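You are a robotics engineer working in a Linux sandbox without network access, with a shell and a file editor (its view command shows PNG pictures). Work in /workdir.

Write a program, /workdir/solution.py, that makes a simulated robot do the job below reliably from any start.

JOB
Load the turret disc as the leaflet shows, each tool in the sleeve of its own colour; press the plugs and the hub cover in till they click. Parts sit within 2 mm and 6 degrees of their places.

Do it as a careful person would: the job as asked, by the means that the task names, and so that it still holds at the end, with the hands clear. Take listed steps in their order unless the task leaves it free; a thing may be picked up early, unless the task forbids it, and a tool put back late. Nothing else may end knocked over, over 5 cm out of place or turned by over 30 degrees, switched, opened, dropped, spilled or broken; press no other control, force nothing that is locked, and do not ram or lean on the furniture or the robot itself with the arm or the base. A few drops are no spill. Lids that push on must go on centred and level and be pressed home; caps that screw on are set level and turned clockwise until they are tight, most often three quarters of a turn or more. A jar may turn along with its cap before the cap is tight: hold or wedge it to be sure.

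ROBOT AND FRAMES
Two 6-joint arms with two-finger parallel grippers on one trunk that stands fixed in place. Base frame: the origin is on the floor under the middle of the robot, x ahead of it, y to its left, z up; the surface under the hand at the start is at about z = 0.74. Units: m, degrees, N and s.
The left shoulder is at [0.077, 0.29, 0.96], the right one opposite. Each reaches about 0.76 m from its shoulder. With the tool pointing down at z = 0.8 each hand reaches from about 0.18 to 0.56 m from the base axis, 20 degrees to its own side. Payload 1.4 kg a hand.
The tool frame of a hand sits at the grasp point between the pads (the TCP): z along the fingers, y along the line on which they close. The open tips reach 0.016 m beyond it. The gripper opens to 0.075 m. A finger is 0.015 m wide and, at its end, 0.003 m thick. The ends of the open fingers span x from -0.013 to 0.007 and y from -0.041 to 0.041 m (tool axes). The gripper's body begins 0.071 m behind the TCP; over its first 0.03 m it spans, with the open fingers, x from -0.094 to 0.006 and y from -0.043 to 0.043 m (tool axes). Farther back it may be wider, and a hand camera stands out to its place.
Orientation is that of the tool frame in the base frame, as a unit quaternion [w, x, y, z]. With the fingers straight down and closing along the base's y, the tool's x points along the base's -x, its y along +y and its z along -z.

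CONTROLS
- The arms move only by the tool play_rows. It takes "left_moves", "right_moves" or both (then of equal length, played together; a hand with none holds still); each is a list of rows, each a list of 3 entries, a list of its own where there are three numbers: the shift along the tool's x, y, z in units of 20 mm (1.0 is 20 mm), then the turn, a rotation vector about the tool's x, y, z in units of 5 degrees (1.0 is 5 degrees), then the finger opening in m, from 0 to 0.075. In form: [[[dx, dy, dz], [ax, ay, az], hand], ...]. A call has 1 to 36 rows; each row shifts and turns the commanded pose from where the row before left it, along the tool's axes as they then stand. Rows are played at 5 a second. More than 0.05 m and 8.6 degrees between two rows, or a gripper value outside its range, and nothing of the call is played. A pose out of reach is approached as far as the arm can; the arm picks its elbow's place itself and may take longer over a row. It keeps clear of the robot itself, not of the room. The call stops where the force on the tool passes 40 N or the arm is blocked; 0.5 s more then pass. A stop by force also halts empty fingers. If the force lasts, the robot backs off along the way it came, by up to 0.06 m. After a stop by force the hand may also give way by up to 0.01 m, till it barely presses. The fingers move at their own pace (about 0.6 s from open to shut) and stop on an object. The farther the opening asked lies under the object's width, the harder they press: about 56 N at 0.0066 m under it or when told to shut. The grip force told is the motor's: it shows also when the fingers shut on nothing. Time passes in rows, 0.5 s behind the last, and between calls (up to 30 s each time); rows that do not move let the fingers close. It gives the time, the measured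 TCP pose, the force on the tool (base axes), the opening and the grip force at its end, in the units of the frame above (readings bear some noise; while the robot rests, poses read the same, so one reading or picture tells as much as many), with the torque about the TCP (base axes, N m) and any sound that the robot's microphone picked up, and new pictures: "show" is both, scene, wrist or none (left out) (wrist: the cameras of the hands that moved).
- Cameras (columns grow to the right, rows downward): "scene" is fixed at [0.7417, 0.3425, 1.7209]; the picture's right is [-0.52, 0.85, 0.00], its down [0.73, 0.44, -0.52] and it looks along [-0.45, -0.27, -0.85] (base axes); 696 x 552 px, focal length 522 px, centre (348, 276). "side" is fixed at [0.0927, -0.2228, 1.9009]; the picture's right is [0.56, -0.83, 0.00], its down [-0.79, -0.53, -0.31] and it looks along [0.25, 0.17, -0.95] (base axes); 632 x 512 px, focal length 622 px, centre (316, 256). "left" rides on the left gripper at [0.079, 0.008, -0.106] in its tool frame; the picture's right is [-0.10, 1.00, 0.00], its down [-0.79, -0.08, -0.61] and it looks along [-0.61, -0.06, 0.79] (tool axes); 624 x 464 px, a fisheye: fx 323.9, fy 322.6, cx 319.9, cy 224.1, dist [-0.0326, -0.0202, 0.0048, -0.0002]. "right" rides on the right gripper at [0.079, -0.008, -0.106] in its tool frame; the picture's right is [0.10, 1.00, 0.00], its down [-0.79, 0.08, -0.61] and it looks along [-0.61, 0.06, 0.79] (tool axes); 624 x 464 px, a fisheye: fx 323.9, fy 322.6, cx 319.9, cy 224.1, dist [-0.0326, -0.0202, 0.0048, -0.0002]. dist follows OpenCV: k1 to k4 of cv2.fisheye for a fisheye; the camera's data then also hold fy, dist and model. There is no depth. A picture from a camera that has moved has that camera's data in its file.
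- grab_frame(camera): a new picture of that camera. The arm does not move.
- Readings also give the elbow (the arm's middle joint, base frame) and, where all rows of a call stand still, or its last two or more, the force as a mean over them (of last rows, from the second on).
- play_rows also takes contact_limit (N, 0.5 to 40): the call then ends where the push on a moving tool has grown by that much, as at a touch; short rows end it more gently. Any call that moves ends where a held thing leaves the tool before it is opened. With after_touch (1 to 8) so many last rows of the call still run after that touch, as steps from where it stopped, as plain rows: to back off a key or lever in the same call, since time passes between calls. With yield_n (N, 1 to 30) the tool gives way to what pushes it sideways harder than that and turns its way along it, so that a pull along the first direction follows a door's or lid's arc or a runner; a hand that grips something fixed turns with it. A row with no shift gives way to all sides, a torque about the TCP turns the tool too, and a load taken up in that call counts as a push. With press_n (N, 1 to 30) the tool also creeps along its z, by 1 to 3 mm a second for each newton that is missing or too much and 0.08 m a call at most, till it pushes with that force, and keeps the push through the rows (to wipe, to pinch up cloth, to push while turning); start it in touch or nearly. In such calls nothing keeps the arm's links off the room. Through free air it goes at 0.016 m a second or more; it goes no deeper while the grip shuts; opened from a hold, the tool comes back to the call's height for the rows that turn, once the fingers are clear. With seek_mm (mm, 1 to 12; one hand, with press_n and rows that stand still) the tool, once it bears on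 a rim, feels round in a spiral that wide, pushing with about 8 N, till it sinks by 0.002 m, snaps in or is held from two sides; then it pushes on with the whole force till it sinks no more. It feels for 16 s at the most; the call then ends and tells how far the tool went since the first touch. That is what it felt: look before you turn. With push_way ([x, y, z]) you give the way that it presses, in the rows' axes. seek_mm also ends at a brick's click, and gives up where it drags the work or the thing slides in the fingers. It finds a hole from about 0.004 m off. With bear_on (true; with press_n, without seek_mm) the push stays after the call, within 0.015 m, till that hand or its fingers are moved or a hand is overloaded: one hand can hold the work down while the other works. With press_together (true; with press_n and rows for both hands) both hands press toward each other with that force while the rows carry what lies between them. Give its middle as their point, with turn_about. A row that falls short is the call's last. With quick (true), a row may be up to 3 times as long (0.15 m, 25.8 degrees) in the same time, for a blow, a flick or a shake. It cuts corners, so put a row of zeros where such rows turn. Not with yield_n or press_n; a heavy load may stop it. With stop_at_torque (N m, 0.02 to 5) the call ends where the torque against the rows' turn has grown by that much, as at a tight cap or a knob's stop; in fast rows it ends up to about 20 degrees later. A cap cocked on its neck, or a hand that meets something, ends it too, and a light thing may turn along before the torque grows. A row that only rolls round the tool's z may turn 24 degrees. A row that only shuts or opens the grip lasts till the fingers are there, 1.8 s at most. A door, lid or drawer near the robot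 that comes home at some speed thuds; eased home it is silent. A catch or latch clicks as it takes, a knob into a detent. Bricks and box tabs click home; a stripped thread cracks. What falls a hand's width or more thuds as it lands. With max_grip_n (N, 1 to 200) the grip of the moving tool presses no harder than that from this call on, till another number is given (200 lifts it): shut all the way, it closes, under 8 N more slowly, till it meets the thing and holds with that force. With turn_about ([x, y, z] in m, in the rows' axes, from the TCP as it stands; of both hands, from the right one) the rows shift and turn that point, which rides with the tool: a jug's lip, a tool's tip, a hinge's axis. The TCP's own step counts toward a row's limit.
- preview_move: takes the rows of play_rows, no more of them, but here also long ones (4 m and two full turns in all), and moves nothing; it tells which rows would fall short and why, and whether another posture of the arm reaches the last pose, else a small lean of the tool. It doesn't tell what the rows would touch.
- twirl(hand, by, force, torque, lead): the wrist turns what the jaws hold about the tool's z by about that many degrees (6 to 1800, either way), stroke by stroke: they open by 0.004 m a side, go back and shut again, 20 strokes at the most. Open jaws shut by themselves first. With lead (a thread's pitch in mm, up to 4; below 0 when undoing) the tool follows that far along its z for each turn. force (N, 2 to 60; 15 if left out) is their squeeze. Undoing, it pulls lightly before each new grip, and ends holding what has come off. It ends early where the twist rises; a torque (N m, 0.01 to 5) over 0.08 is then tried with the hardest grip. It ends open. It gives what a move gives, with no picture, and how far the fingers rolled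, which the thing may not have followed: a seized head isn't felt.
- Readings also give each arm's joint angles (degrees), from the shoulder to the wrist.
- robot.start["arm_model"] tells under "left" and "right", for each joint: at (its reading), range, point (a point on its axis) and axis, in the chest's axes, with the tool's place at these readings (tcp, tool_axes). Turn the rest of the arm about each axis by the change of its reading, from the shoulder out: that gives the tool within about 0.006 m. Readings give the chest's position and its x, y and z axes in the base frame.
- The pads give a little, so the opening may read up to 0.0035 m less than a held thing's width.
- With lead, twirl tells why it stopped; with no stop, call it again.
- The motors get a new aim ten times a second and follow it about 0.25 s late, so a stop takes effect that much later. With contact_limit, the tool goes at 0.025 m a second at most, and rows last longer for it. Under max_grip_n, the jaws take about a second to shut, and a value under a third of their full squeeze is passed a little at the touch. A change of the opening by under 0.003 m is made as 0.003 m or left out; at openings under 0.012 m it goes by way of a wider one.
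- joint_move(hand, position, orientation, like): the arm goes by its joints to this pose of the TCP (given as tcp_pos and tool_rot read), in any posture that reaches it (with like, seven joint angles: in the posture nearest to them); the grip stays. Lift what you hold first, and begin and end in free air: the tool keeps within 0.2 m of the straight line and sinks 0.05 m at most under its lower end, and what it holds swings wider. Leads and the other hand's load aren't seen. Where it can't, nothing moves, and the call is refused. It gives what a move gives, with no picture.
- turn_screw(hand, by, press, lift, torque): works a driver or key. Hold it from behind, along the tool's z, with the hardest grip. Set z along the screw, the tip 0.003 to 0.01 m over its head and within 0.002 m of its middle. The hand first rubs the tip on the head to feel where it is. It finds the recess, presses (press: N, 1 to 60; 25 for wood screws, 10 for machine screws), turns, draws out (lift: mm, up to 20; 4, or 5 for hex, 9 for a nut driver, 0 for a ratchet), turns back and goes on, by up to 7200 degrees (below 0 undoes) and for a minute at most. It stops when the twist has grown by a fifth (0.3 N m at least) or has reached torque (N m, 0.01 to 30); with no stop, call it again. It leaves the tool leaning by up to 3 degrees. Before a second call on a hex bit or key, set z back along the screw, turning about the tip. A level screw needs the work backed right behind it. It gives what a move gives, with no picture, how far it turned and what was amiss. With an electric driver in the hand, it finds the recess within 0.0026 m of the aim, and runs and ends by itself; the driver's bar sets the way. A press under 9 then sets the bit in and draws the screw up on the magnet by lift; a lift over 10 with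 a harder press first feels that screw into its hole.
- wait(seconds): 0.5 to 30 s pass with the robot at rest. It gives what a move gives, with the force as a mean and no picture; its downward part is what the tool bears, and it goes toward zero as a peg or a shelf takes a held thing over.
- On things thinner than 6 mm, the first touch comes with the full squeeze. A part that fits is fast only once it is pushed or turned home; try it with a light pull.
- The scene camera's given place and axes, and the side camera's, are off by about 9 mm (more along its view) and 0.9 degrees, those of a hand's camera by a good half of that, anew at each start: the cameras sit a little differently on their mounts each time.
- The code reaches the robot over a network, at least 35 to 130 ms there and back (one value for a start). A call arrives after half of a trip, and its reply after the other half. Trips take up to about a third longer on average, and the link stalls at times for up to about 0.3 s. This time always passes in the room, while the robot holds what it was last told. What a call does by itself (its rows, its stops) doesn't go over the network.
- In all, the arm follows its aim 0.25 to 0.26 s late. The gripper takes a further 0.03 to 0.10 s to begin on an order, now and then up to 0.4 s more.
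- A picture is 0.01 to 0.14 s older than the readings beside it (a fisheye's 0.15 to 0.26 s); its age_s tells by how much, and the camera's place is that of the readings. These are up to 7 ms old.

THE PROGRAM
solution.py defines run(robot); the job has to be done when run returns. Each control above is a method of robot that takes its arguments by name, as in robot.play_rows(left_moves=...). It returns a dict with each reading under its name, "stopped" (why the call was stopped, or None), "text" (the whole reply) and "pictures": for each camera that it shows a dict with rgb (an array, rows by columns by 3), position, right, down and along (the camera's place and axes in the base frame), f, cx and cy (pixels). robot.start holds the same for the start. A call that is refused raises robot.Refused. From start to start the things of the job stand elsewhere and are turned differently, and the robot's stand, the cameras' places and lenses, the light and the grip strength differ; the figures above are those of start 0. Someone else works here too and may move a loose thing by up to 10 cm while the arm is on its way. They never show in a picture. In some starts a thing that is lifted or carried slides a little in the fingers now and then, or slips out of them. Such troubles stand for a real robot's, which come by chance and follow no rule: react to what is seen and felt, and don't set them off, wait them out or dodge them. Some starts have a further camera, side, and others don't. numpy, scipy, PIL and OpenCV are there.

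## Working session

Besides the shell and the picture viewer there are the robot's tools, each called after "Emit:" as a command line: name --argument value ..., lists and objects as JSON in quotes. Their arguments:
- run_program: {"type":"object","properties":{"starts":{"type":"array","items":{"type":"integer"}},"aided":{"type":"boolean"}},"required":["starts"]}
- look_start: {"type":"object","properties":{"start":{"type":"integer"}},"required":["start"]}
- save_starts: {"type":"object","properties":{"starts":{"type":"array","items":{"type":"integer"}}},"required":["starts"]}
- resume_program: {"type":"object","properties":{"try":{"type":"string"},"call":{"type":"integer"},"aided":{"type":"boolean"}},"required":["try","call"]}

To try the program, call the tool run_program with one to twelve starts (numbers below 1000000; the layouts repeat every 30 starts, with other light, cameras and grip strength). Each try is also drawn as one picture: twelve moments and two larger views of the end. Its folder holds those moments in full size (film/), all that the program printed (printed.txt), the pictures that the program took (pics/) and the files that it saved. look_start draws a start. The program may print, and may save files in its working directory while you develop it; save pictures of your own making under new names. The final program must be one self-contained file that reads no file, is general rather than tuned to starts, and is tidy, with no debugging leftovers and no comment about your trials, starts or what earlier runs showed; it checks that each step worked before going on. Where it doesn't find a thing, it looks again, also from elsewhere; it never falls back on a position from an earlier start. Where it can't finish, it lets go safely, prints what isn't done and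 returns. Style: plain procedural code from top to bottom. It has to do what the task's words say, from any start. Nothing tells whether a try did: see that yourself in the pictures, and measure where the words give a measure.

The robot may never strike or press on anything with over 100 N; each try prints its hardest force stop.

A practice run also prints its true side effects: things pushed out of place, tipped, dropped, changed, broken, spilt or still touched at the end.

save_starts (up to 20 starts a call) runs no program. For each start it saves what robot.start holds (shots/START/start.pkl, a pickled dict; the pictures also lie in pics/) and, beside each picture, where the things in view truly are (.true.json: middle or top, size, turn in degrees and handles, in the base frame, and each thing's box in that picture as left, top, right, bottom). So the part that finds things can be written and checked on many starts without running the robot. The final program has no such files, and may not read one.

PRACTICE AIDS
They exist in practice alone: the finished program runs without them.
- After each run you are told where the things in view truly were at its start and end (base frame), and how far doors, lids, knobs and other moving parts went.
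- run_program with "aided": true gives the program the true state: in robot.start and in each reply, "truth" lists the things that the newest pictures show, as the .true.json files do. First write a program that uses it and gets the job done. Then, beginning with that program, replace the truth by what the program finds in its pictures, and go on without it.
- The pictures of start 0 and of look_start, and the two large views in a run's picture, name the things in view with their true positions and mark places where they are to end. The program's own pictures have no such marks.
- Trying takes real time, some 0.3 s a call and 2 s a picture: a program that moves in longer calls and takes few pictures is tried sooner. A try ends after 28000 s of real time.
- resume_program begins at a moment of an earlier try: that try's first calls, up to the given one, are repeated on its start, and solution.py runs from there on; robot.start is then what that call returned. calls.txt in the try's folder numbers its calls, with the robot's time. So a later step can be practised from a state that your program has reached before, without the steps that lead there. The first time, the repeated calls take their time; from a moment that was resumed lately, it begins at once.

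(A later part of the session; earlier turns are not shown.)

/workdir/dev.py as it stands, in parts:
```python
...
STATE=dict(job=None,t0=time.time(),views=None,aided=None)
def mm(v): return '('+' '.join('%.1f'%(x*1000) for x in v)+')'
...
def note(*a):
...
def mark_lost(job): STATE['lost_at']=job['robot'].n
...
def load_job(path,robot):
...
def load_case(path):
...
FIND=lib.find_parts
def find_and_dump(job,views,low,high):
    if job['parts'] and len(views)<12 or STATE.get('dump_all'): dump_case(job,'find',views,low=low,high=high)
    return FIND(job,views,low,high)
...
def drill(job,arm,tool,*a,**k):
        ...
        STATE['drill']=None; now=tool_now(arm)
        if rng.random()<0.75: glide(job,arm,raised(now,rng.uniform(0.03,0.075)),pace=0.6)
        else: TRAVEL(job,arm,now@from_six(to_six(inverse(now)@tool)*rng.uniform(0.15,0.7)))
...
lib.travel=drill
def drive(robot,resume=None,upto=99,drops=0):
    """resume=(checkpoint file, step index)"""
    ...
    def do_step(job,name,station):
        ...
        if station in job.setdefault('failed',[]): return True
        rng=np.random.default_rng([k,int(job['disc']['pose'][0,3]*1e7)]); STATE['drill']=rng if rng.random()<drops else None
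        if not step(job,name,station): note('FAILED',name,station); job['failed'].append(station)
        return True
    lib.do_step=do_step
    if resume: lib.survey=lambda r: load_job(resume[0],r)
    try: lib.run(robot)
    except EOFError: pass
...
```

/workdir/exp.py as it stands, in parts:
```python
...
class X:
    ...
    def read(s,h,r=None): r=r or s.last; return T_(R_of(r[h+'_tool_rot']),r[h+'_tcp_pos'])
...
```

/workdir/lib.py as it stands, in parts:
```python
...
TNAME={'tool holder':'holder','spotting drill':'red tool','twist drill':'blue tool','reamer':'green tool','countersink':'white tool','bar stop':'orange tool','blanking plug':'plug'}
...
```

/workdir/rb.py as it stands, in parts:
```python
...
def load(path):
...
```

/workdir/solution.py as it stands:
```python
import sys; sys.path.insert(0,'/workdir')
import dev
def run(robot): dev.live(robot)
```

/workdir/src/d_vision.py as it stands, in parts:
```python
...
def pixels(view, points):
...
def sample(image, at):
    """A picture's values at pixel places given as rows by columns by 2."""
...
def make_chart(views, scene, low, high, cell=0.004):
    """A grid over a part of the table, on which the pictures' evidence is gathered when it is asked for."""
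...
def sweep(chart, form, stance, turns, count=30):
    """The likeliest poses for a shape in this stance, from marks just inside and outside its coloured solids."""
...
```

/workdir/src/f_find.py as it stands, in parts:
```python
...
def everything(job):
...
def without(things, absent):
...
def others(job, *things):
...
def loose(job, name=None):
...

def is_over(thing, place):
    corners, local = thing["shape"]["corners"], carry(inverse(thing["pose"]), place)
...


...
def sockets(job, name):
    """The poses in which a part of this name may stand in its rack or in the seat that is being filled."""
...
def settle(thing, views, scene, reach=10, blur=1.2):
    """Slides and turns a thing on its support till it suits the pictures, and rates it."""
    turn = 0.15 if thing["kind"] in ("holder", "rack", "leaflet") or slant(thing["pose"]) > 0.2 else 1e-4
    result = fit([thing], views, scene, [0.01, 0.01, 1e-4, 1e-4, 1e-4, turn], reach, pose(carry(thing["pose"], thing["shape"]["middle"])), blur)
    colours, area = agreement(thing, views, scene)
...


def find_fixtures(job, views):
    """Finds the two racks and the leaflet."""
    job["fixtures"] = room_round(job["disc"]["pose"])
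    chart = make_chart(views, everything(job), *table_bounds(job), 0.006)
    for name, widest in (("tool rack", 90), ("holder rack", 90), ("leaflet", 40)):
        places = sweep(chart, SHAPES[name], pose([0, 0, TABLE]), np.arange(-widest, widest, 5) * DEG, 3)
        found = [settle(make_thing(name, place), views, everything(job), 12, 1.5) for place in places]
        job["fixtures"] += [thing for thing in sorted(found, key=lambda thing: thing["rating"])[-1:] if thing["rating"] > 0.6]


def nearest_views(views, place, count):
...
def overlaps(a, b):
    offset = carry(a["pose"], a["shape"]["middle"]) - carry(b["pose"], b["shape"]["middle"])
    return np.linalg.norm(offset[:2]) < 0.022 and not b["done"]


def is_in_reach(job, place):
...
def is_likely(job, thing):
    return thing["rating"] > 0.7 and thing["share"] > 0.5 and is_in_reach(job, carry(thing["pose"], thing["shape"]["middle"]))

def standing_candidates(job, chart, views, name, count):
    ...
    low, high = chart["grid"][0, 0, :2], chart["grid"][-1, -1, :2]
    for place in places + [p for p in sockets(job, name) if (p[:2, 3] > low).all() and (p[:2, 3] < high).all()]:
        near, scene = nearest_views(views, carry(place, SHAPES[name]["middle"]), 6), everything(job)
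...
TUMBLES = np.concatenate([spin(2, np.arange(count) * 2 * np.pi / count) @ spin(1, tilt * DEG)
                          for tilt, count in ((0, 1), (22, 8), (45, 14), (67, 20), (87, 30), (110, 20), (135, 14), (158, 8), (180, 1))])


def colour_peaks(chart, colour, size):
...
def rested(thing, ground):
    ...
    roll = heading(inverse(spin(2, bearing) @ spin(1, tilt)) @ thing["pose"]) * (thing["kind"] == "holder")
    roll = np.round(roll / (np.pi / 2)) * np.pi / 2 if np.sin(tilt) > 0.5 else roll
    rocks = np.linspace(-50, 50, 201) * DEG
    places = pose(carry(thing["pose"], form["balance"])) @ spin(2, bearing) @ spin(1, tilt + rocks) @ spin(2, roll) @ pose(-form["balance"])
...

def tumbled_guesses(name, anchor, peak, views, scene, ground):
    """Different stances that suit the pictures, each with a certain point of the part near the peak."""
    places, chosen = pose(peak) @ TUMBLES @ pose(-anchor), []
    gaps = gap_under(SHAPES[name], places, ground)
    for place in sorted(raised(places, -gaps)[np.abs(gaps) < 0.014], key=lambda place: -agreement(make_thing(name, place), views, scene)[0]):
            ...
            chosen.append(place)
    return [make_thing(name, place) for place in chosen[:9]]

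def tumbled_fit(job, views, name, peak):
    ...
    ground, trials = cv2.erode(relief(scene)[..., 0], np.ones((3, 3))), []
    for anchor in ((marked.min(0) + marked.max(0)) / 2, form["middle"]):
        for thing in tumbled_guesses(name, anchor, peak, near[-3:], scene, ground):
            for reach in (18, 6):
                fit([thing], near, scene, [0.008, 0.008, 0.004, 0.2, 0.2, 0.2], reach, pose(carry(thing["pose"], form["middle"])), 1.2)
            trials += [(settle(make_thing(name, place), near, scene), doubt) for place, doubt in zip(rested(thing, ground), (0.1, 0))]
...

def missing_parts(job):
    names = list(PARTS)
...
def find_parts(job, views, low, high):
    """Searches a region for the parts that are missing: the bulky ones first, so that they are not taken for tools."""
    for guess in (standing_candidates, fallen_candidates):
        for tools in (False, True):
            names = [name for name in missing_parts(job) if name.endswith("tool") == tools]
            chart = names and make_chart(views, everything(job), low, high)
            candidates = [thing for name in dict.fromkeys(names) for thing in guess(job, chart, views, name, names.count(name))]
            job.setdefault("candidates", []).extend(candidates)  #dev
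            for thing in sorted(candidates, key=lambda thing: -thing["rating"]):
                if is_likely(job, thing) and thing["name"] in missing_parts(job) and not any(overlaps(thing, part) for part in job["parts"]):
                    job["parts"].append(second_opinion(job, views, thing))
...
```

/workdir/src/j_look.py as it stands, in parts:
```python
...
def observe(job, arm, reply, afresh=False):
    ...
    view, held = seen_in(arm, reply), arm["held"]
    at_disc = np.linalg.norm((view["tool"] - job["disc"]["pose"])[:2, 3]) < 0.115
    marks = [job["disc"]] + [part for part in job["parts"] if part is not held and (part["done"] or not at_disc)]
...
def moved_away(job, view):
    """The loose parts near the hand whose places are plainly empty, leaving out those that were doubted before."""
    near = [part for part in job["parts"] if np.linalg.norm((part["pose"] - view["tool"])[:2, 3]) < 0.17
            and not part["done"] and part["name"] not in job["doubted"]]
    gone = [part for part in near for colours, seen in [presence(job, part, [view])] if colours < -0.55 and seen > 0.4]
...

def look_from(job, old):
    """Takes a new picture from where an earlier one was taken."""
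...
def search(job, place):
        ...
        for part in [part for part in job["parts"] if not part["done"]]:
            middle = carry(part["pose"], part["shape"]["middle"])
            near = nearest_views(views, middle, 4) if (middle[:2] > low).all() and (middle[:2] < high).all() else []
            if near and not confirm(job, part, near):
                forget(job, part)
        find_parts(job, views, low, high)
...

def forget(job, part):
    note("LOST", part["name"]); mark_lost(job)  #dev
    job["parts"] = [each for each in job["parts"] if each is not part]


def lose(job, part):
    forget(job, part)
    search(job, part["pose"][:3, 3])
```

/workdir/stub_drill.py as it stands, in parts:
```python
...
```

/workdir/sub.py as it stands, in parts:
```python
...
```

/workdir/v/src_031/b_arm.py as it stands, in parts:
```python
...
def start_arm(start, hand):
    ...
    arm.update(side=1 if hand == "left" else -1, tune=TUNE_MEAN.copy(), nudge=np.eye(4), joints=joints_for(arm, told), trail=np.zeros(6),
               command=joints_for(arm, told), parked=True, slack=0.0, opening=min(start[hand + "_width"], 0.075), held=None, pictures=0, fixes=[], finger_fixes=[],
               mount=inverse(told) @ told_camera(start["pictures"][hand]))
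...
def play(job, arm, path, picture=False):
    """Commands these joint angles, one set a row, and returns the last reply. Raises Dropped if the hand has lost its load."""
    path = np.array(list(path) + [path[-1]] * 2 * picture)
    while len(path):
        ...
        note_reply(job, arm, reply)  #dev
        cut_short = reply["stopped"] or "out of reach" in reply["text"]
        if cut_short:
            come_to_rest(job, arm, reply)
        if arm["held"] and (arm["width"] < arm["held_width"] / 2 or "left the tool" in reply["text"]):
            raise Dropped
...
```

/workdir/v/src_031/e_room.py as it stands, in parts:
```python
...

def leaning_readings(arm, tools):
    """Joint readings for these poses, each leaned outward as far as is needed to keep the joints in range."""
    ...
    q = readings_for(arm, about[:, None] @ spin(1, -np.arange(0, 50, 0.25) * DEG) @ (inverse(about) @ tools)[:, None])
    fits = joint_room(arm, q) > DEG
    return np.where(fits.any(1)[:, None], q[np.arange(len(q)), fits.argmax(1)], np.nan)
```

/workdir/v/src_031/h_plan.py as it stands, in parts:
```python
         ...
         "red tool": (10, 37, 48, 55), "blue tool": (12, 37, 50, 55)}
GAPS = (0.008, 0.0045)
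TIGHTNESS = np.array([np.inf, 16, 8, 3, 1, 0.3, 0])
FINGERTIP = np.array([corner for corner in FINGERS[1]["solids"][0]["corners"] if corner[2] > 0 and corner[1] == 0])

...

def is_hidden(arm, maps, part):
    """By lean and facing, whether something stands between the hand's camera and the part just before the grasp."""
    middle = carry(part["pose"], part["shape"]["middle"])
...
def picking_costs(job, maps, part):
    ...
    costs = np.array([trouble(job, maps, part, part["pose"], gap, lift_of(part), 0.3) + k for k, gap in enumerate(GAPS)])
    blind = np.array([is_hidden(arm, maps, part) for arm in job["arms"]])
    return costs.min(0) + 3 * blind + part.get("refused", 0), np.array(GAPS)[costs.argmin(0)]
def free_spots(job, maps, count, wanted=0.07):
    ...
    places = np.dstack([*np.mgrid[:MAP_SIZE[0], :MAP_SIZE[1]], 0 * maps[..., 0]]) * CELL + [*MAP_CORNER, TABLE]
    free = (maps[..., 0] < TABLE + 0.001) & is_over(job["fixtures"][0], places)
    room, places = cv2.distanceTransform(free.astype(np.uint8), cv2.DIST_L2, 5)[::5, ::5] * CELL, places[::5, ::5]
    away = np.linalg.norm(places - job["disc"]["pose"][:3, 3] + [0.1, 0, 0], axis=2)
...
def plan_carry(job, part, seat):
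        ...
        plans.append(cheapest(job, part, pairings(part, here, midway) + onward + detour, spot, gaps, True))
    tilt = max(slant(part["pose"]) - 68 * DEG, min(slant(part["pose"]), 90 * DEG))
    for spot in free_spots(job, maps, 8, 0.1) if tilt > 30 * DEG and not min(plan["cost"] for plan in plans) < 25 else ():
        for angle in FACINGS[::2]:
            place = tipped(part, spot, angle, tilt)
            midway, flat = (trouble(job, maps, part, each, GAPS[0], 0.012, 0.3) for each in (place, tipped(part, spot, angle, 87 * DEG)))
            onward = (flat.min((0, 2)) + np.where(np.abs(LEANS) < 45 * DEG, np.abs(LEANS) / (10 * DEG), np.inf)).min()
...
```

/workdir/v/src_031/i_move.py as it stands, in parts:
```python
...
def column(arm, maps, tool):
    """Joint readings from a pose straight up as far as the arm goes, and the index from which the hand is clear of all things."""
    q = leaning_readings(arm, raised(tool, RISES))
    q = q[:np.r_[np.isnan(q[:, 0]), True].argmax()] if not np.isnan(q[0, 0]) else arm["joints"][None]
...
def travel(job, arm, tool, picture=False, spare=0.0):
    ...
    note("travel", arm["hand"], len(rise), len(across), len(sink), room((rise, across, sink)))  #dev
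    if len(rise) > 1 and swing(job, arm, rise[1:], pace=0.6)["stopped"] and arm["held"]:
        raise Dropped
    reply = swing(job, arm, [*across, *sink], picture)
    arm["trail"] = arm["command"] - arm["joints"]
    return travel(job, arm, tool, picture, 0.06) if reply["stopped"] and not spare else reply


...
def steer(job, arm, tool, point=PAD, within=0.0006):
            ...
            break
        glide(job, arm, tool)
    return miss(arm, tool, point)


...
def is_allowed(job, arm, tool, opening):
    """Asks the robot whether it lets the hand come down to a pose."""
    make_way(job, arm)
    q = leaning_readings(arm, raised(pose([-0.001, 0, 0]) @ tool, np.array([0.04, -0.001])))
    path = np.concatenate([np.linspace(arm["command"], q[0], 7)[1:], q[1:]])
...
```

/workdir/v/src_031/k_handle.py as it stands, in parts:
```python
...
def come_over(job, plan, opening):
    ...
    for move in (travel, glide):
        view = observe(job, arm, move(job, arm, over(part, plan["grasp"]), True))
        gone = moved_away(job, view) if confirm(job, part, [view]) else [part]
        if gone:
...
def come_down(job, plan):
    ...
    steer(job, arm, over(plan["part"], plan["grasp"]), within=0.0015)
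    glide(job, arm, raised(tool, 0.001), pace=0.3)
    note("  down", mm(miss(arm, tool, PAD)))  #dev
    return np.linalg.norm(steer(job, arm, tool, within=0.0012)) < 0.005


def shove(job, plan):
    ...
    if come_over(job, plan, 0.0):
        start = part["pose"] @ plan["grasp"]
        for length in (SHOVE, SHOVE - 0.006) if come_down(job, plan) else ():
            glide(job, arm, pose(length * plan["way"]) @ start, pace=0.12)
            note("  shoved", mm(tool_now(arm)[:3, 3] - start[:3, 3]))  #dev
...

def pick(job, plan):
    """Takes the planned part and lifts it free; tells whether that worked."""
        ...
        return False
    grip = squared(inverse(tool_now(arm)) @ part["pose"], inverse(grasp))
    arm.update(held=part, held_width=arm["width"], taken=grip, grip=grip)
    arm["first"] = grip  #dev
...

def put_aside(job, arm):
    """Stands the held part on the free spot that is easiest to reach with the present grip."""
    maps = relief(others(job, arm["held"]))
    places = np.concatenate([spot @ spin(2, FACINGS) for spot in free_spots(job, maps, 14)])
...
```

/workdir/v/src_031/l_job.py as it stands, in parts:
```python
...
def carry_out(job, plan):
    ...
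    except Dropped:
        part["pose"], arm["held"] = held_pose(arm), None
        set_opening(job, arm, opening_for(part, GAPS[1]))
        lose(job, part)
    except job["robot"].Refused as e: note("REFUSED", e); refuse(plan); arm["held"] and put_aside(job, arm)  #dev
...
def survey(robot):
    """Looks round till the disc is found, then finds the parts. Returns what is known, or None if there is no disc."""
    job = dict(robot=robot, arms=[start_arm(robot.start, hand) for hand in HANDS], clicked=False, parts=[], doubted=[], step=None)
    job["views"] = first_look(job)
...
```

```bash
cd /workdir && export OMP_NUM_THREADS=1 OPENBLAS_NUM_THREADS=1 && cp -r src v/src_032 && cat > e1.py <<'E'
from sub import sub
# cut-short calls
sub('b','''        cut_short = reply["stopped"] or "out of reach" in reply["text"]
        if cut_short:
            come_to_rest(job, arm, reply)
''','''        reply["short"] = bool(reply["stopped"]) or "out of reach" in reply["text"]
        if reply["short"]:
            come_to_rest(job, arm, reply)
''')
sub('b','''        if cut_short:
            return dict(play(job, arm, [arm["command"]], True), stopped=reply["stopped"]) if picture else reply
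''','''        if reply["short"]:
            return dict(play(job, arm, [arm["command"]], True), stopped=reply["stopped"], short=True) if picture else reply
''')
sub('b','''    """Commands these joint angles, one set a row, and returns the last reply. Raises Dropped if the hand has lost its load."""
''','''    """Commands these joint angles, one set a row, and returns the last reply, with "short" set if the arm did not get through.

    Raises Dropped if the hand has lost its load."""
''')
sub('src/e_room.py','def leaning_readings(arm, tools):','def leaning_readings(arm, tools, room=DEG):')
sub('src/e_room.py','fits = joint_room(arm, q) > DEG','fits = joint_room(arm, q) > room')
sub('i','q = leaning_readings(arm, raised(tool, RISES))','q = leaning_readings(arm, raised(tool, RISES), 3 * DEG)')
sub('i','''    if len(rise) > 1 and swing(job, arm, rise[1:], pace=0.6)["stopped"] and arm["held"]:
        raise Dropped
    reply = swing(job, arm, [*across, *sink], picture)
    arm["trail"] = arm["command"] - arm["joints"]
    return travel(job, arm, tool, picture, 0.06) if reply["stopped"] and not spare else reply
''','''    reply = swing(job, arm, rise[1:], pace=0.6) if len(rise) > 1 else dict(short=False, stopped=None)
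    if reply["stopped"] and spare and arm["held"]:
        raise Dropped
    if spare or not reply["short"]:
        reply = swing(job, arm, [*across, *sink], picture)
        arm["trail"] = arm["command"] - arm["joints"]
    return travel(job, arm, tool, picture, 0.06) if reply["short"] and not spare else reply
''')
sub('i','''            break
        glide(job, arm, tool)
    return miss''','''            break
        if glide(job, arm, tool)["short"]:
            break
    return miss''')
sub('i','''    """Asks the robot whether it lets the hand come down to a pose."""
    make_way(job, arm)
''','''    """Whether the hand may come down to a pose: none like it has been barred, and the robot lets it."""
    if any(np.linalg.norm(to_six(inverse(barred) @ tool) * [1, 1, 1, 0.04, 0.04, 0.04]) < 0.012 for barred in arm["barred"]):
        return False
    make_way(job, arm)
''')
sub('b','held=None, pictures=0, fixes=[], finger_fixes=[],','held=None, pictures=0, fixes=[], finger_fixes=[], barred=[],')
# approach
sub('k','''        view = observe(job, arm, move(job, arm, over(part, plan["grasp"]), True))
''','''        reply = move(job, arm, over(part, plan["grasp"]), True)
        if reply["short"]:
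            arm["barred"].append(part["pose"] @ plan["grasp"])
            return False
        view = observe(job, arm, reply)
''')
sub('k','''    glide(job, arm, raised(tool, 0.001), pace=0.3)
    note("  down", mm(miss(arm, tool, PAD)))  #dev
    return np.linalg.norm(steer(job, arm, tool, within=0.0012)) < 0.005
''','''    short = glide(job, arm, raised(tool, 0.001), pace=0.3)["short"]
    note("  down", mm(miss(arm, tool, PAD)))  #dev
    return not short and np.linalg.norm(steer(job, arm, tool, within=0.0012)) < 0.005
''')
sub('k','''        start = part["pose"] @ plan["grasp"]
        for length''','''        start = part["pose"] @ plan["grasp"]
        arm["barred"].append(start)
        for length''')
E
python e1.py; grep -n "def free_spots" -A12 src/h_plan.py | head -3; cat t58.py | head -40; python - <<'E'
import sys; sys.path.insert(0,'/workdir')
from dev import *
class R: pass
r=[]
for n in range(30):
    job=load_job('lay/job%d.pkl'%n,R()); r+=[(round(p['rating'],2),p['name'],n,round(slant(p['pose'])/DEG)) for p in job['parts']]
r.sort(); print(len(r),r[:14],np.percentile([x[0] for x in r],[5,10,25,50]))
E
```

```text
88:def free_spots(job, maps, count, wanted=0.07):
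89-    """Roomy places on the table, spread out and best near the robot."""
90-    places = np.dstack([*np.mgrid[:MAP_SIZE[0], :MAP_SIZE[1]], 0 * maps[..., 0]]) * CELL + [*MAP_CORNER, TABLE]
"""offline kinematic simulation of the whole decision logic"""
from t18 import *
lib.is_allowed=lambda *a: True
lib.note=lambda *a: None
def run_step(job,name,st,out):
    seat=seat_of(job,name,st)
    for k in range(3):
        p=choose_plan(job,[x for x in loose(job) if distance(x['pose'],job['disc']['pose'])<0.23 and gets_shut_in(job,x)])
        if not p: break
        out.append('EARLY %s %s '%(p['part']['name'],p['part']['pose'][:2,3])+desc(job,p)); p['part']['pose']=p['goal']
    return finish(job,name,seat,out)
def finish(job,name,seat,out):
    for k in range(10):
        p=next_plan(job,name,seat)
        if p:
            out.append(('' if p['part']['name']==name else 'BLOCKER '+p['part']['name']+' ')+('LAY ' if slant(p['goal'])>0.1 else '')+desc(job,p)); p['part']['pose']=p['goal']
            if not p['staged']: p['part']['done']=True; return p['cost']
        else:
            p=choose_shove(job,name)
            if not p: out.append('NO WAY'); return None
            out.append('SHOVE c%.0f'%p['cost']); p['part']['pose']=pose(p['way']*0.025)@p['part']['pose']
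if __name__=='__main__':
  for s in map(int,sys.argv[1:]):
    job=getjob(s); t=time.time(); print('== layout',s,job['disc']['pose'][:2,3])
    for name,k in STEPS:
        if not loose(job,name): continue
        out=[]; c=run_step(job,name,k,out)
        if c is None or any(w in ' '.join(out) for w in('EARLY','BLOCKER','SHOVE','LAY')) or max(float(o.split(' c')[-1].split()[0]) for o in out)>9: print('  %-14s'%name,k,' | '.join(out))
    print('  %.0f s'%(time.time()-t),flush=True)Traceback (most recent call last):
  File "<stdin>", line 6, in <module>
  File "/workdir/dev.py", line 42, in load_job
    job=U(open(path,'rb')).load(); job['robot']=robot; robot.n=job.pop('n'); STATE['job']=job
                                                               ~~~~~~~^^^^^
KeyError: 'n'
```

```bash
cd /workdir && export OMP_NUM_THREADS=1 OPENBLAS_NUM_THREADS=1 && grep -n "def getjob" -A14 t18.py; python - <<'E'
import sys; sys.path.insert(0,'/workdir')
from t18 import *
r=[]
for n in range(30):
    job=getjob(n); r+=[(round(p.get('rating',9),2),p['name'],n,round(slant(p['pose'])/DEG)) for p in job['parts']]
r.sort(); print(len(r),r[:14],np.percentile([x[0] for x in r],[5,10,25,50]))
E
```

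```text
6:def getjob(s):
7-    job=pickle.load(open('lay/job%d.pkl'%s,'rb'))
8-    for t in everything(job): t['shape']=SHAPES[t['name']]
9-    return job
10-def legs(job,c,seat):
11-    out=[]
12-    for leg in range(4):
13-        p=min((plan_carry(job,x,seat) for x in c),key=lambda p:p['cost'])
14-        if np.isinf(p['cost']): out.append('NO WAY %s'%p['part']['pose'][:2,3]); p['part']['pose']=seat; break
15-        out.append(desc(job,p)); p['part']['pose']=p['goal']; c=[p['part']]
16-        if not p['staged']: break
17-    return p,out
18-if __name__=='__main__':
19-  for s in map(int,sys.argv[1:]):
20-    job=getjob(s); t=time.time(); print('== layout',s,job['disc']['pose'][:2,3])
570 [(np.float64(0.85), 'holder', 11, 0), (np.float64(0.85), 'holder', 16, 0), (np.float64(0.85), 'white tool', 9, 0), (np.float64(0.87), 'blue sleeve', 11, 0), (np.float64(0.88), 'green sleeve', 15, 0), (np.float64(0.88), 'red tool', 16, 0), (np.float64(0.89), 'red tool', 15, 0), (np.float64(0.91), 'holder', 17, 0), (np.float64(0.92), 'holder', 11, 0), (np.float64(0.92), 'red tool', 19, 0), (np.float64(0.92), 'white tool', 22, 0), (np.float64(0.93), 'white tool', 25, 0), (np.float64(0.95), 'green sleeve', 17, 0), (np.float64(0.95), 'red tool', 7, 0)] [1.02  1.08  1.192 1.32 ]
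```

```bash
cd /workdir && export OMP_NUM_THREADS=1 OPENBLAS_NUM_THREADS=1 && cat > e2.py <<'E'
from sub import sub
import re
sub('f','''def is_over(thing, place):''','''def middle_of(thing):
    return carry(thing["pose"], thing["shape"]["middle"])


def is_within(place, low, high):
    return (place[:2] > low).all() and (place[:2] < high).all()


def is_over(thing, place):''')
sub('f','''def find_fixtures(job, views):
    """Finds the two racks and the leaflet."""
    job["fixtures"] = room_round(job["disc"]["pose"])
    chart = make_chart(views, everything(job), *table_bounds(job), 0.006)
    for name, widest in (("tool rack", 90), ("holder rack", 90), ("leaflet", 40)):
        places = sweep(chart, SHAPES[name], pose([0, 0, TABLE]), np.arange(-widest, widest, 5) * DEG, 3)
        found = [settle(make_thing(name, place), views, everything(job), 12, 1.5) for place in places]
        job["fixtures"] += [thing for thing in sorted(found, key=lambda thing: thing["rating"])[-1:] if thing["rating"] > 0.6]
''','''def find_fixtures(job, views, low, high):
    """Finds the two racks and the leaflet in a region, or finds them anew if they have shifted."""
    chart = make_chart(views, job["fixtures"][:3] + [job["disc"]], low, high, 0.006)
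    for name, widest in (("tool rack", 90), ("holder rack", 90), ("leaflet", 40)):
        known = [thing for thing in job["fixtures"] if thing["name"] == name]
        if all(is_within(middle_of(thing), low, high) for thing in known):
            scene, least = others(job, *known), max([0.6] + [settle(dict(thing), views, others(job, thing), 4, 1.5)["rating"] + 0.1 for thing in known])
            places = sweep(chart, SHAPES[name], pose([0, 0, TABLE]), np.arange(-widest, widest, 5) * DEG, 3)
            found = sorted((settle(make_thing(name, place), views, scene, 12, 1.5) for place in places), key=lambda thing: thing["rating"])
            if found and found[-1]["rating"] > least:
                note("  fixture", name, mm(found[-1]["pose"][:3, 3]), "%.2f > %.2f" % (found[-1]["rating"], least)) if known else 0  #dev
                job["fixtures"] = without(job["fixtures"], known) + found[-1:]
''')
sub('g','''    find_fixtures(job, views)
''','''    job["fixtures"] = room_round(job["disc"]["pose"])
    find_fixtures(job, views, *table_bounds(job))
''')
sub('f','''    offset = carry(a["pose"], a["shape"]["middle"]) - carry(b["pose"], b["shape"]["middle"])
    return np.linalg.norm(offset[:2]) < 0.022 and not b["done"]''','''    return np.linalg.norm((middle_of(a) - middle_of(b))[:2]) < 0.022 and not b["done"]''')
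sub('f','is_in_reach(job, carry(thing["pose"], thing["shape"]["middle"]))','is_in_reach(job, middle_of(thing))')
sub('f','pose(carry(thing["pose"], thing["shape"]["middle"])), blur)','pose(middle_of(thing)), blur)')
sub('f','if (p[:2, 3] > low).all() and (p[:2, 3] < high).all()]','if is_within(p[:, 3], low, high)]')
sub('f','reach, pose(carry(thing["pose"], form["middle"])), 1.2)','reach, pose(middle_of(thing)), 1.2)')
sub('h','''    middle = carry(part["pose"], part["shape"]["middle"])
    eyes = (raised(grasps(part, part["pose"]), 0.02) @ arm["mount"])[..., None, :3, 3]
    return clearance(maps, middle + np.linspace(0.2, 1, 20)[:, None] * (eyes - middle)) < 3
''','''    eyes = (tools @ arm["mount"])[..., None, :3, 3]
    return clearance(maps, place + np.linspace(0.2, 1, 20)[:, None] * (eyes - place)) < 3
''')
sub('h','''def is_hidden(arm, maps, part):
    """By lean and facing, whether something stands between the hand's camera and the part just before the grasp."""''','''def is_hidden(arm, maps, place, tools):
    """For each tool pose, whether something stands between the hand's camera and a place."""''')
sub('h','is_hidden(arm, maps, part) for arm','is_hidden(arm, maps, middle_of(part), raised(grasps(part, part["pose"]), 0.02)) for arm')
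# holder on a chamfer
sub('f','''    roll = np.round(roll / (np.pi / 2)) * np.pi / 2 if np.sin(tilt) > 0.5 else roll
''','''    step = np.pi / 4 if abs(np.cos(2 * roll)) < 0.4 else np.pi / 2
    roll = np.round(roll / step) * step if np.sin(tilt) > 0.5 else roll
''')
sub('f','''(158, 8), (180, 1))])
''','''(158, 8), (180, 1))])
ON_CHAMFER = spin(2, np.arange(24) * 15 * DEG) @ spin(1, np.pi / 2) @ spin(2, 135 * DEG)
''')
sub('f','''def tumbled_guesses(name, anchor, peak, views, scene, ground):
    """Different stances that suit the pictures, each with a certain point of the part near the peak."""
    places, chosen = pose(peak) @ TUMBLES @ pose(-anchor), []
''','''def tumbled_guesses(name, places, views, scene, ground):
    """The part at those of these poses that are near the ground, the likeliest first and none much like another."""
    chosen = []
''')
sub('f','for place in chosen[:9]]','for place in chosen]')
sub('f','''    for anchor in ((marked.min(0) + marked.max(0)) / 2, form["middle"]):
        for thing in tumbled_guesses(name, anchor, peak, near[-3:], scene, ground):
''','''    anchor = (marked.min(0) + marked.max(0)) / 2
    for stances, point, count in ((TUMBLES, anchor, 9), (TUMBLES, form["middle"], 9), (ON_CHAMFER, anchor, 3))[:2 + (name == "holder")]:
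        for thing in tumbled_guesses(name, pose(peak) @ stances @ pose(-point), near[-3:], scene, ground)[:count]:
''')
sub('f','''    """Searches a region for the parts that are missing: the bulky ones first, so that they are not taken for tools."""
''','''    """Searches a region for the parts that are missing: the bulky ones first, so that they are not taken for tools.

    Returns the places of the best guesses that were too weak to be taken."""
    weak = []
''')
sub('f','''            job.setdefault("candidates", []).extend(candidates)  #dev
''','''            job.setdefault("candidates", []).extend(candidates)  #dev
            weak += [thing for thing in candidates if thing["rating"] > 0.3 and not is_likely(job, thing)]
''')
s=open('src/f_find.py').read().rstrip('\n')
open('src/f_find.py','w').write(s+'''
    return [middle_of(thing) for thing in sorted(weak, key=lambda thing: -thing["rating"]) if thing["name"] in missing_parts(job)]
''')
s=open('src/j_look.py').read()
s=s[:s.index('def look_from')]+'''def forget(job, part):
    note("LOST", part["name"]); mark_lost(job)  #dev
    job["parts"] = without(job["parts"], [part])


# ---------------------------------------------------------------- searching

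VANTAGES = (tool_pose((0, 0, 0), FACINGS[:, None, None], np.arange(-15, 61, 15)[:, None] * DEG)
            @ pose(np.outer(np.arange(0.1, 0.33, 0.025), [-0.1, 0, -1]))).reshape(-1, 4, 4)


def look_from(job, vantage):
    vantage["arm"]["opening"] = 0.075
    return observe(job, vantage["arm"], travel(job, vantage["arm"], vantage["tool"], True))


def vantages(job, place, part):
    """Three poses from which the hands' cameras see a place, or the part there, from near by and from different sides."""
    maps, tools, options, chosen = relief(others(job, part)), pose(place) @ VANTAGES, [], []
    for arm in job["arms"]:
        q, eyes = readings_for(arm, tools), (tools @ arm["mount"])[:, :3, 3] - place
        fits = (joint_room(arm, q) > 5 * DEG) & (arm["side"] * tools[:, 1, 3] > -0.08)
        fits[fits] = cruise_room(dict(arm, opening=0.075), np.maximum(maps, LOWEST_CRUISE), q[fits]) == len(MARGINS)
        costs = np.linalg.norm(eyes, axis=1) + 0.2 * is_hidden(arm, maps, place, tools) + 0.02 * (q[:, 4:] ** 2).sum(1)
        options += [dict(arm=arm, tool=tools[k], way=unit(eyes[k]), cost=costs[k]) for k in np.nonzero(fits)[0]]

    def cost(option):
        return option["cost"] + sum(0.25 * np.exp(6 * (option["way"] @ each["way"] - 1)) + 0.04 * (option["arm"] is not each["arm"]) for each in chosen)

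    while options and len(chosen) < 3:
        chosen.append(min(options, key=cost))
    return chosen


def look_closely(job, views, place, part=None):
    """Adds close pictures of a place to these, and searches there anew."""
    note("  closely", mm(place), part["name"] if part else "")  #dev
    views += [dict(look_from(job, vantage), aim=place) for vantage in vantages(job, place, part)]
    job["parts"] = without(job["parts"], [part])
    find_parts(job, views, place[:2] - 0.09, place[:2] + 0.09)


def follow_up(job, views, places, count):
    """While a part is missing, looks closely at so many of these places as have not been looked at closely yet."""
    for place in places:
        if count and missing_parts(job) and all(np.linalg.norm((view["aim"] - place)[:2]) > 0.04 for view in views if "aim" in view):
            look_closely(job, views, place)
            count -= 1


def blind_spots(job, place):
    """The places behind the disc and the racks, nearest to this one first."""
    spots = list(carry(job["disc"]["pose"], 0.15 * ring(7, 0.0)[[0, 1, -1]]))
    spots += [middle_of(thing) + [0.09, 0, 0] for thing in job["fixtures"] if thing["kind"] == "rack"]
    return sorted((np.r_[spot[:2], TABLE + 0.015] for spot in spots), key=lambda spot: np.linalg.norm(spot - place))


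def recheck(job, views, low, high):
    """Brings the known things of a region up to date with new pictures."""
    find_fixtures(job, views, low, high)
    for part in loose(job):
        near = nearest_views(views, middle_of(part), 4) if is_within(middle_of(part), low, high) else []
        if near and not confirm(job, part, near):
            forget(job, part)


def search(job, place):
    """Takes new pictures, first round a place and then everywhere, till all the loose parts are known again.

    What is found fallen or fits poorly is looked at closely, and so are weak signs of what is missing."""
    views, near = [], nearest_views(job["views"], place, 5)
    for olds, low, high in ((near, place[:2] - 0.2, place[:2] + 0.2), (without(job["views"], near), *table_bounds(job))):
        views += [look_from(job, old) for old in sorted(olds, key=lambda view: view["arm"]["parked"])]
        recheck(job, views, low, high)
        known = loose(job)
        signs = find_parts(job, views, low, high)
        for part in without(loose(job), known):
            if part["rating"] < 1.1 or slant(part["pose"]) > 0.01:
                look_closely(job, views, middle_of(part), part)
        follow_up(job, views, signs, 2)
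        note("  missing", missing_parts(job))  #dev
        if not missing_parts(job):
            return
    follow_up(job, views, [np.r_[place[:2], TABLE + 0.03]] + blind_spots(job, place), 6)


def lose(job, part):
    forget(job, part)
    search(job, part["pose"][:3, 3])
'''
open('src/j_look.py','w').write(s)
sub('j','''    near = [part for part in job["parts"] if np.linalg.norm((part["pose"] - view["tool"])[:2, 3]) < 0.17
            and not part["done"] and part["name"] not in job["doubted"]]''','''    near = [part for part in loose(job) if distance(part["pose"], view["tool"]) < 0.17 and part["name"] not in job["doubted"]]''')
sub('j','np.linalg.norm((view["tool"] - job["disc"]["pose"])[:2, 3]) < 0.115','distance(view["tool"], job["disc"]["pose"]) < 0.115')
# staging spots keep off the platform; a part that will not go in may be upside down
sub('h','''    free = (maps[..., 0] < TABLE + 0.001) & is_over(job["fixtures"][0], places)
''','''    free = (maps[..., 0] < TABLE + 0.001) & is_over(job["fixtures"][0], places) & (places[..., 0] > NEAREST_SPOT)
''')
sub('h','''GAPS = (0.008, 0.0045)
''','''GAPS = (0.008, 0.0045)
NEAREST_SPOT = 0.2
''')
E
python e2.py && cat > t71.py <<'E'
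from t64 import *
job=load_case('ds2/33_find_1169.pkl')
for a in job['arms']: a['barred']=[]
t=time.time(); find_fixtures(job,job['views'],job['low'],job['high']); print(job['low'],job['high'],time.time()-t); find_fixtures(job,job['views'],job['low']-0.1,job['high']+0.1)
print(FIND(job,job['views'],job['low'],job['high']))
for p in [(0.3,0.0,0.755),(0.65,0.1,0.755),(0.2,-0.5,0.755),(0.68,-0.55,0.755),(0.18,0.2,0.755),(0.45,0.0,0.85)]:
    t=time.time(); V=vantages(job,np.array(p),None); print(p,'%.1fs'%(time.time()-t),[(v['arm']['hand'][0],round(float(v['cost']),2),round(np.arccos(v['way'][2])/DEG),round(np.arctan2(v['way'][1],v['way'][0])/DEG)) for v in V])
E
python t71.py
```

```text
[ 0.117 -0.354] [0.517 0.046] 0.08954787254333496
1169   fixture tool rack (530.7 -285.5 740.1) 1.51 > 0.75
1169   found green tool (316.9 -153.2 740.0) tilt 0 rating 0.85 share 0.77  TRUE off (-2.9 -12.8 0.5) tilt 0
[]
(0.3, 0.0, 0.755) 0.2s [('l', 0.24, 16, 113), ('l', 0.27, 59, 133), ('r', 0.28, 59, -103)]
(0.65, 0.1, 0.755) 0.1s [('l', 0.26, 44, 147), ('r', 0.27, 59, -133), ('l', 0.28, 59, 118)]
(0.2, -0.5, 0.755) 0.1s [('r', 0.24, 2, -179), ('r', 0.29, 44, 167), ('r', 0.34, 59, 77)]
(0.68, -0.55, 0.755) 0.1s [('r', 0.26, 59, 152), ('r', 0.28, 59, -163), ('r', 0.28, 59, 122)]
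(0.18, 0.2, 0.755) 0.1s [('l', 0.24, 2, 91), ('r', 0.32, 56, -88), ('l', 0.33, 44, 72)]
(0.45, 0.0, 0.85) 0.1s [('l', 0.22, 34, 131), ('l', 0.23, 79, 163), ('l', 0.25, 64, 88)]
```

```bash
cd /workdir && for d in runs/02[5-9]_* runs/030_* runs/031_*; do [ -f $d/out.txt ] && awk -v d=${d#runs/} '/STEP/{s=$3} /PLAN/{p=$3" "$4; n++} /left the tool/{o=o" ["s" "p" #"n"]"} /SLID/{if(last!=s)o=o" (slid "s")"; last=s} END{if(o)print d":"o}' $d/out.txt; done | cut -c1-200
```

```text
025_start0: [15 orange tool #23]
025_start1: [9 white sleeve #14]
025_start3: [10 green sleeve #13]
025_start8: [11 blue sleeve #16] [15 orange tool #27]
027_start16: (slid 3)
027_start7: [14 white tool #16]
028_start19: (slid 8) (slid 12) [12 orange sleeve #21]
028_start20: (slid 4) (slid 5)
028_start22: [5 holder 3 #6] (slid 8) [9 white sleeve #13]
028_start25: [4 holder 4 #5]
028_start26: [6 holder 1 #9] (slid 8) [9 white sleeve #16]
030_start27: [4 holder 4 #5]
031_start31: [12 orange sleeve #33]
031_start35: [9 white sleeve #33] [9 white sleeve #34] [10 green sleeve #37] (slid 18)
031_start43: [7 holder 6 #34] (slid 16)
031_start45: [5 holder 3 #48]
031_start46: (slid 8) [14 white tool #30]
031_start58: (slid 2) [11 blue sleeve #79] (slid 14)
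```

```bash
cd /workdir && export OMP_NUM_THREADS=1 OPENBLAS_NUM_THREADS=1 && for d in runs/028_* runs/030_*; do awk '/PLAN/{p=$3} /shut/{if(p=="plug")o=o" "$NF} END{printf "%s |", o}' $d/out.txt; done; echo; cat > e3.py <<'E'
from sub import sub
sub('j','''    find_fixtures(job, views, low, high)
''','''    find_fixtures(job, views, low - 0.1, high + 0.1)
''')
sub('f','''def missing_parts(job):''','''def upside_down(part):
    middle = pose(part["shape"]["middle"])
    return part["pose"] @ middle @ spin(1, np.pi) @ inverse(middle)


def streakiness(place, views):
    """How strongly the upper shaft of a tool at this pose is streaked along its length."""
    total = 0
    for view in views:
        across = unit(np.cross(place[:3, 2], view["camera"][:3, 3] - place[:3, 3]))
        points = carry(place, np.linspace(0.068, 0.094, 9)[:, None, None] * UP) + np.linspace(-0.005, 0.005, 13)[:, None] * across
        total += np.abs(np.diff(np.log(sample(view["rgb"], pixels(view, points)).mean((0, 2)) + 8))).sum()
    return total


def missing_parts(job):''')
sub('j','''    find_parts(job, views, place[:2] - 0.09, place[:2] + 0.09)
''','''    known = loose(job)
    find_parts(job, views, place[:2] - 0.09, place[:2] + 0.09)
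    for reamer in without(loose(job, "green tool"), known):
        note("  streaks %.2f %.2f" % tuple(streakiness(each, views[-3:]) for each in (reamer["pose"], upside_down(reamer))))  #dev
        if not any(np.linalg.norm(socket[:3, 3] - reamer["pose"][:3, 3]) < 0.003 for socket in sockets(job, "green tool")):
            reamer["pose"] = max(reamer["pose"], upside_down(reamer), key=lambda each: streakiness(each, views[-3:]))
''')
sub('k','''def pick(job, plan):''','''def has_wrong_end(job, plan):
    """A fallen plug looks alike either way up, but its stem is thinner than its knob, by which the first plug was taken."""
    if plan["part"]["kind"] != "plug":
        return False
    has_stem, wants_stem = plan["arm"]["width"] < job.setdefault("knob", plan["arm"]["width"]) - 0.0011, abs(LEANS[plan["choice"][1]]) > np.pi / 2
    return "plug" in job["dropped"] and has_stem != wants_stem


def pick(job, plan):''')
sub('k','''    grip = squared(inverse(tool_now(arm)) @ part["pose"], inverse(grasp))
''','''    if has_wrong_end(job, plan):
        set_opening(job, arm, opening)
        note("  WRONG END")  #dev
        part["pose"] = upside_down(part)
        return False
    grip = squared(inverse(tool_now(arm)) @ part["pose"], inverse(grasp))
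''')
sub('k','''    put_aside(job, arm)
    return False''','''    put_aside(job, arm)
    lose(job, part)
    return False''')
sub('l','''        part["pose"], arm["held"] = held_pose(arm), None
''','''        part["pose"], arm["held"] = held_pose(arm), None
        job["dropped"].append(part["name"])
''')
sub('l','parts=[], doubted=[], step=None','parts=[], doubted=[], dropped=[], step=None')
sub('h','''    tilt = max(slant(part["pose"]) - 68 * DEG, min(slant(part["pose"]), 90 * DEG))
''','''    lying = (55 if part["kind"] == "plug" else 88) * DEG
    tilt = max(slant(part["pose"]) - 68 * DEG, min(slant(part["pose"]), lying))
''')
sub('h','tipped(part, spot, angle, 87 * DEG)','tipped(part, spot, angle, lying)')
# dev
sub('dev.py',"""    if job['parts'] and len(views)<12 or STATE.get('dump_all')""","""    if job['parts'] or STATE.get('dump_all')""")
sub('dev.py',"rng.random()<0.75","rng.random()<0.9")
sub('dev.py',"""STATE['drill']=rng if rng.random()<drops else None
        if not step(job,name,station): note('FAILED',name,station); job['failed'].append(station)
""","""STATE['drill']=rng if rng.random()<drops*dict(cover=0,plug=0.6).get(name,1) or name=='green tool' else None
        if robot.n>1500: return True
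        STATE['limit']=robot.n+230
        try: ok=step(job,name,station)
        except TimeoutError: ok=False; note('BUDGET')
        if not ok: note('FAILED',name,station); job['failed']+=[station]*(name!='plug')
""")
sub('dev.py',"""def drive(robot""","""SEARCH,NEXT=lib.search,lib.next_plan
def drill_search(job,place):
    SEARCH(job,place)
    for name in missing_parts(job):
        note('GONE',name,[(t['centre'],t['tilt']) for n,t in STATE.get('truths',[]) if TNAME.get(t['name'],t['name'].replace(' reducing',''))==name and n>STATE.get('lost_at',0) and all(np.linalg.norm(middle_of(p)-t['centre'])>0.035 for p in job['parts'] if p['name']==name)][-1:]); lib.PARTS.remove(name)
def drill_next(job,name,seat):
    if job['robot'].n>STATE['limit'] or not loose(job,name) and name not in missing_parts(job): raise TimeoutError
    return NEXT(job,name,seat)
def drive(robot""")
sub('dev.py',"""    lib.do_step=do_step
""","""    lib.do_step=do_step
    if drops: lib.search,lib.next_plan=drill_search,drill_next
""")
sub('dev.py',"""    for a in job['arms']:
        L=a['lens']""","""    job.setdefault('dropped',[])
    for a in job['arms']:
        a.setdefault('barred',[]); L=a['lens']""")
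sub('stub_drill.py','0.7','0.85')
sub('ov.sh','/EARLY/','/closely/{s=s" c"} /GONE/{s=s" GONE"} /WRONG END/{s=s" end"} /stopped in row.*force/{s=s" STOP"} /EARLY/')
E
python e3.py && python t58.py 3 28 && python t61.py 0 6 2>&1 | tail -8 | cut -c1-220
```

```text
 20.7 20.7 20.3 32.0 32.4 20.7 | 20.5 20.8 20.5 | 20.6 20.8 | 20.6 20.4 20.6 | 20.5 20.5 20.5 | 20.9 20.6 | 20.4 20.7 20.7 | 20.6 20.6 20.4 | 20.5 20.5 20.5 | 20.5 32.5 20.5 20.5 | 20.7 21.1 21.1 | 20.6 20.4 20.6 | 20.6 20.6 20.7 | 20.7 20.5 20.7 | 20.7 20.4 32.2 20.4 20.4 | 21.1 20.8 21.1 |Traceback (most recent call last):
  File "/workdir/e3.py", line 90, in <module>
    sub('ov.sh','/EARLY/','/closely/{s=s" c"} /GONE/{s=s" GONE"} /WRONG END/{s=s" end"} /stopped in row.*force/{s=s" STOP"} /EARLY/')
    ~~~^^^^^^^^^^^^^^^^^^^^^^^^^^^^^^^^^^^^^^^^^^^^^^^^^^^^^^^^^^^^^^^^^^^^^^^^^^^^^^^^^^^^^^^^^^^^^^^^^^^^^^^^^^^^^^^^^^^^^^^^^^^^^^
  File "/workdir/sub.py", line 2, in sub
    p='/workdir/'+p if '/' in p or p.endswith('.py') else __import__('glob').glob('/workdir/src/%s_*.py'%p)[0]
                                                          ~~~~~~~~~~~~~~~~~~~~~~~~~~~~~~~~~~~~~~~~~~~~~~~~~^^^
IndexError: list index out of range
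```

```bash
cd /workdir && export OMP_NUM_THREADS=1 OPENBLAS_NUM_THREADS=1 && cat > e4.py <<'E'
from sub import sub
sub('./ov.sh','/EARLY/','/closely/{s=s" c"} /GONE/{s=s" GONE"} /WRONG END/{s=s" end"} /stopped in row.*force/{s=s" STOP"} /EARLY/')
sub('k','''    """A fallen plug looks alike either way up, but its stem is thinner than its knob, by which the first plug was taken."""
    if plan["part"]["kind"] != "plug":
        return False
    has_stem, wants_stem = plan["arm"]["width"] < job.setdefault("knob", plan["arm"]["width"]) - 0.0011, abs(LEANS[plan["choice"][1]]) > np.pi / 2
    return "plug" in job["dropped"] and has_stem != wants_stem
''','''    """A fallen plug looks alike either way up, but its stem is thinner than its knob."""
    has_stem, wants_stem = plan["arm"]["width"] < 0.0195, abs(LEANS[plan["choice"][1]]) > np.pi / 2
    return plan["part"]["kind"] == "plug" and "plug" in job["dropped"] and has_stem != wants_stem
''')
E
python e4.py && python t58.py 3 28 && python t61.py 0 6 2>&1 | tail -8 | cut -c1-220; cat t61.py
```

```text
== layout 3 [ 0.478 -0.031]
  24 s
== layout 28 [ 0.426 -0.   ]
  cover          None EARLY holder [0.563 0.067] r c7.5 l38 w38>38 j56 9,6>-13,-23 | l c2.3 l14 w14>14 j56 -12,-108>0,-6
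  29 s
0 L25 red sleeve 82 [ 0.42 -0.59] h-66 OK 6s LAY r c32.5 l86 w3>3 | l c7.7 l-28 w53>-27
1 L14 plug 180 [0.33 0.56] h-162 OK 10s LAY l c32.5 l-130 w49>-18 | LAY l c31.1 l-76 w35>-20 | l c3.8 l-10 w45>-9
2 L25 holder 90 [0.31 0.37] h67 OK 1s l c11.2 l50 w-40>50 | l c1.1 l8 w7>7
3 L24 holder 90 [0.3  0.37] h-148 OK 6s LAY l c32.2 l-82 w7>5 | l c15.1 l-34 w53>-34 | l c4.9 l-16 w-15>-15
4 L21 blue tool 90 [ 0.63 -0.33] h81 OK 24s SHOVE c59 | SHOVE c57 | SHOVE c57 | LAY r c35.5 l-94 w-4>-6 | l c10.6 l-40 w48>-40
5 L20 green tool 90 [ 0.56 -0.21] h-91 OK 21s SHOVE c86 | LAY r c42.1 l98 w7>9 g | r c11.6 l50 w-37>50
"""random fallen poses: can the planner recover?  t61.py first last"""
from t58 import *
TILT={'sleeve':[82,82,82,180],'tool':[90],'plug':[47,134,180],'cover':[180,0],'holder':[90]}
def case(seed):
    rng=np.random.default_rng(seed); s=int(rng.integers(30)); job=getjob(s); k=rng.integers(4,19) if rng.random()<0.88 else rng.integers(0,4)
    for name,st in STEPS[:k]:
        c=loose(job,name); c[rng.integers(len(c))].update(done=True,pose=seat_of(job,name,st))
    name,st=STEPS[k]; c=loose(job,name); part=c[rng.integers(len(c))]; seat=seat_of(job,name,st)
    for o in c:
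        if o is not part: o['done']=True
    maps=relief(others(job,part)); tilt=rng.choice(TILT[part['kind']]) if name not in('white tool','orange tool') else 85
    for tr in range(400):
        u=rng.random()*(rng.random()<0.25); xy=(part['pose'][:2,3]*(1-u)+seat[:2,3]*u)+rng.normal(size=2)*(0.035+tr*0.0002)
        P=tipped(part,pose([*xy,TABLE]),rng.random()*6.283,tilt*DEG); pts=carry(P,part['shape']['points'])
        if (under(maps,pts)[:,0]<TABLE+0.001).all() and is_over(job['fixtures'][0],pts).all(): break
    part['pose']=P; return job,part,seat,'%d L%d %s %d %s h%d'%(seed,s,name,tilt,xy.round(2),np.arctan2(P[1,2],P[0,2])/DEG)
if __name__=='__main__':
  for seed in range(*map(int,sys.argv[1:])):
    job,part,seat,txt=case(seed); out=[]; t=time.time(); c=finish(job,part['name'],seat,out)
    print(txt,'OK' if c is not None else 'FAIL','%.0fs'%(time.time()-t),' | '.join(' '.join(w for w in o.split() if not (w[0] in 'j' or ',' in w)) for o in out),flush=True)
```

```bash
cd /workdir && cp stub_drill.py solution.py && cp -r src v/src_033
```

```text
(no output)
```

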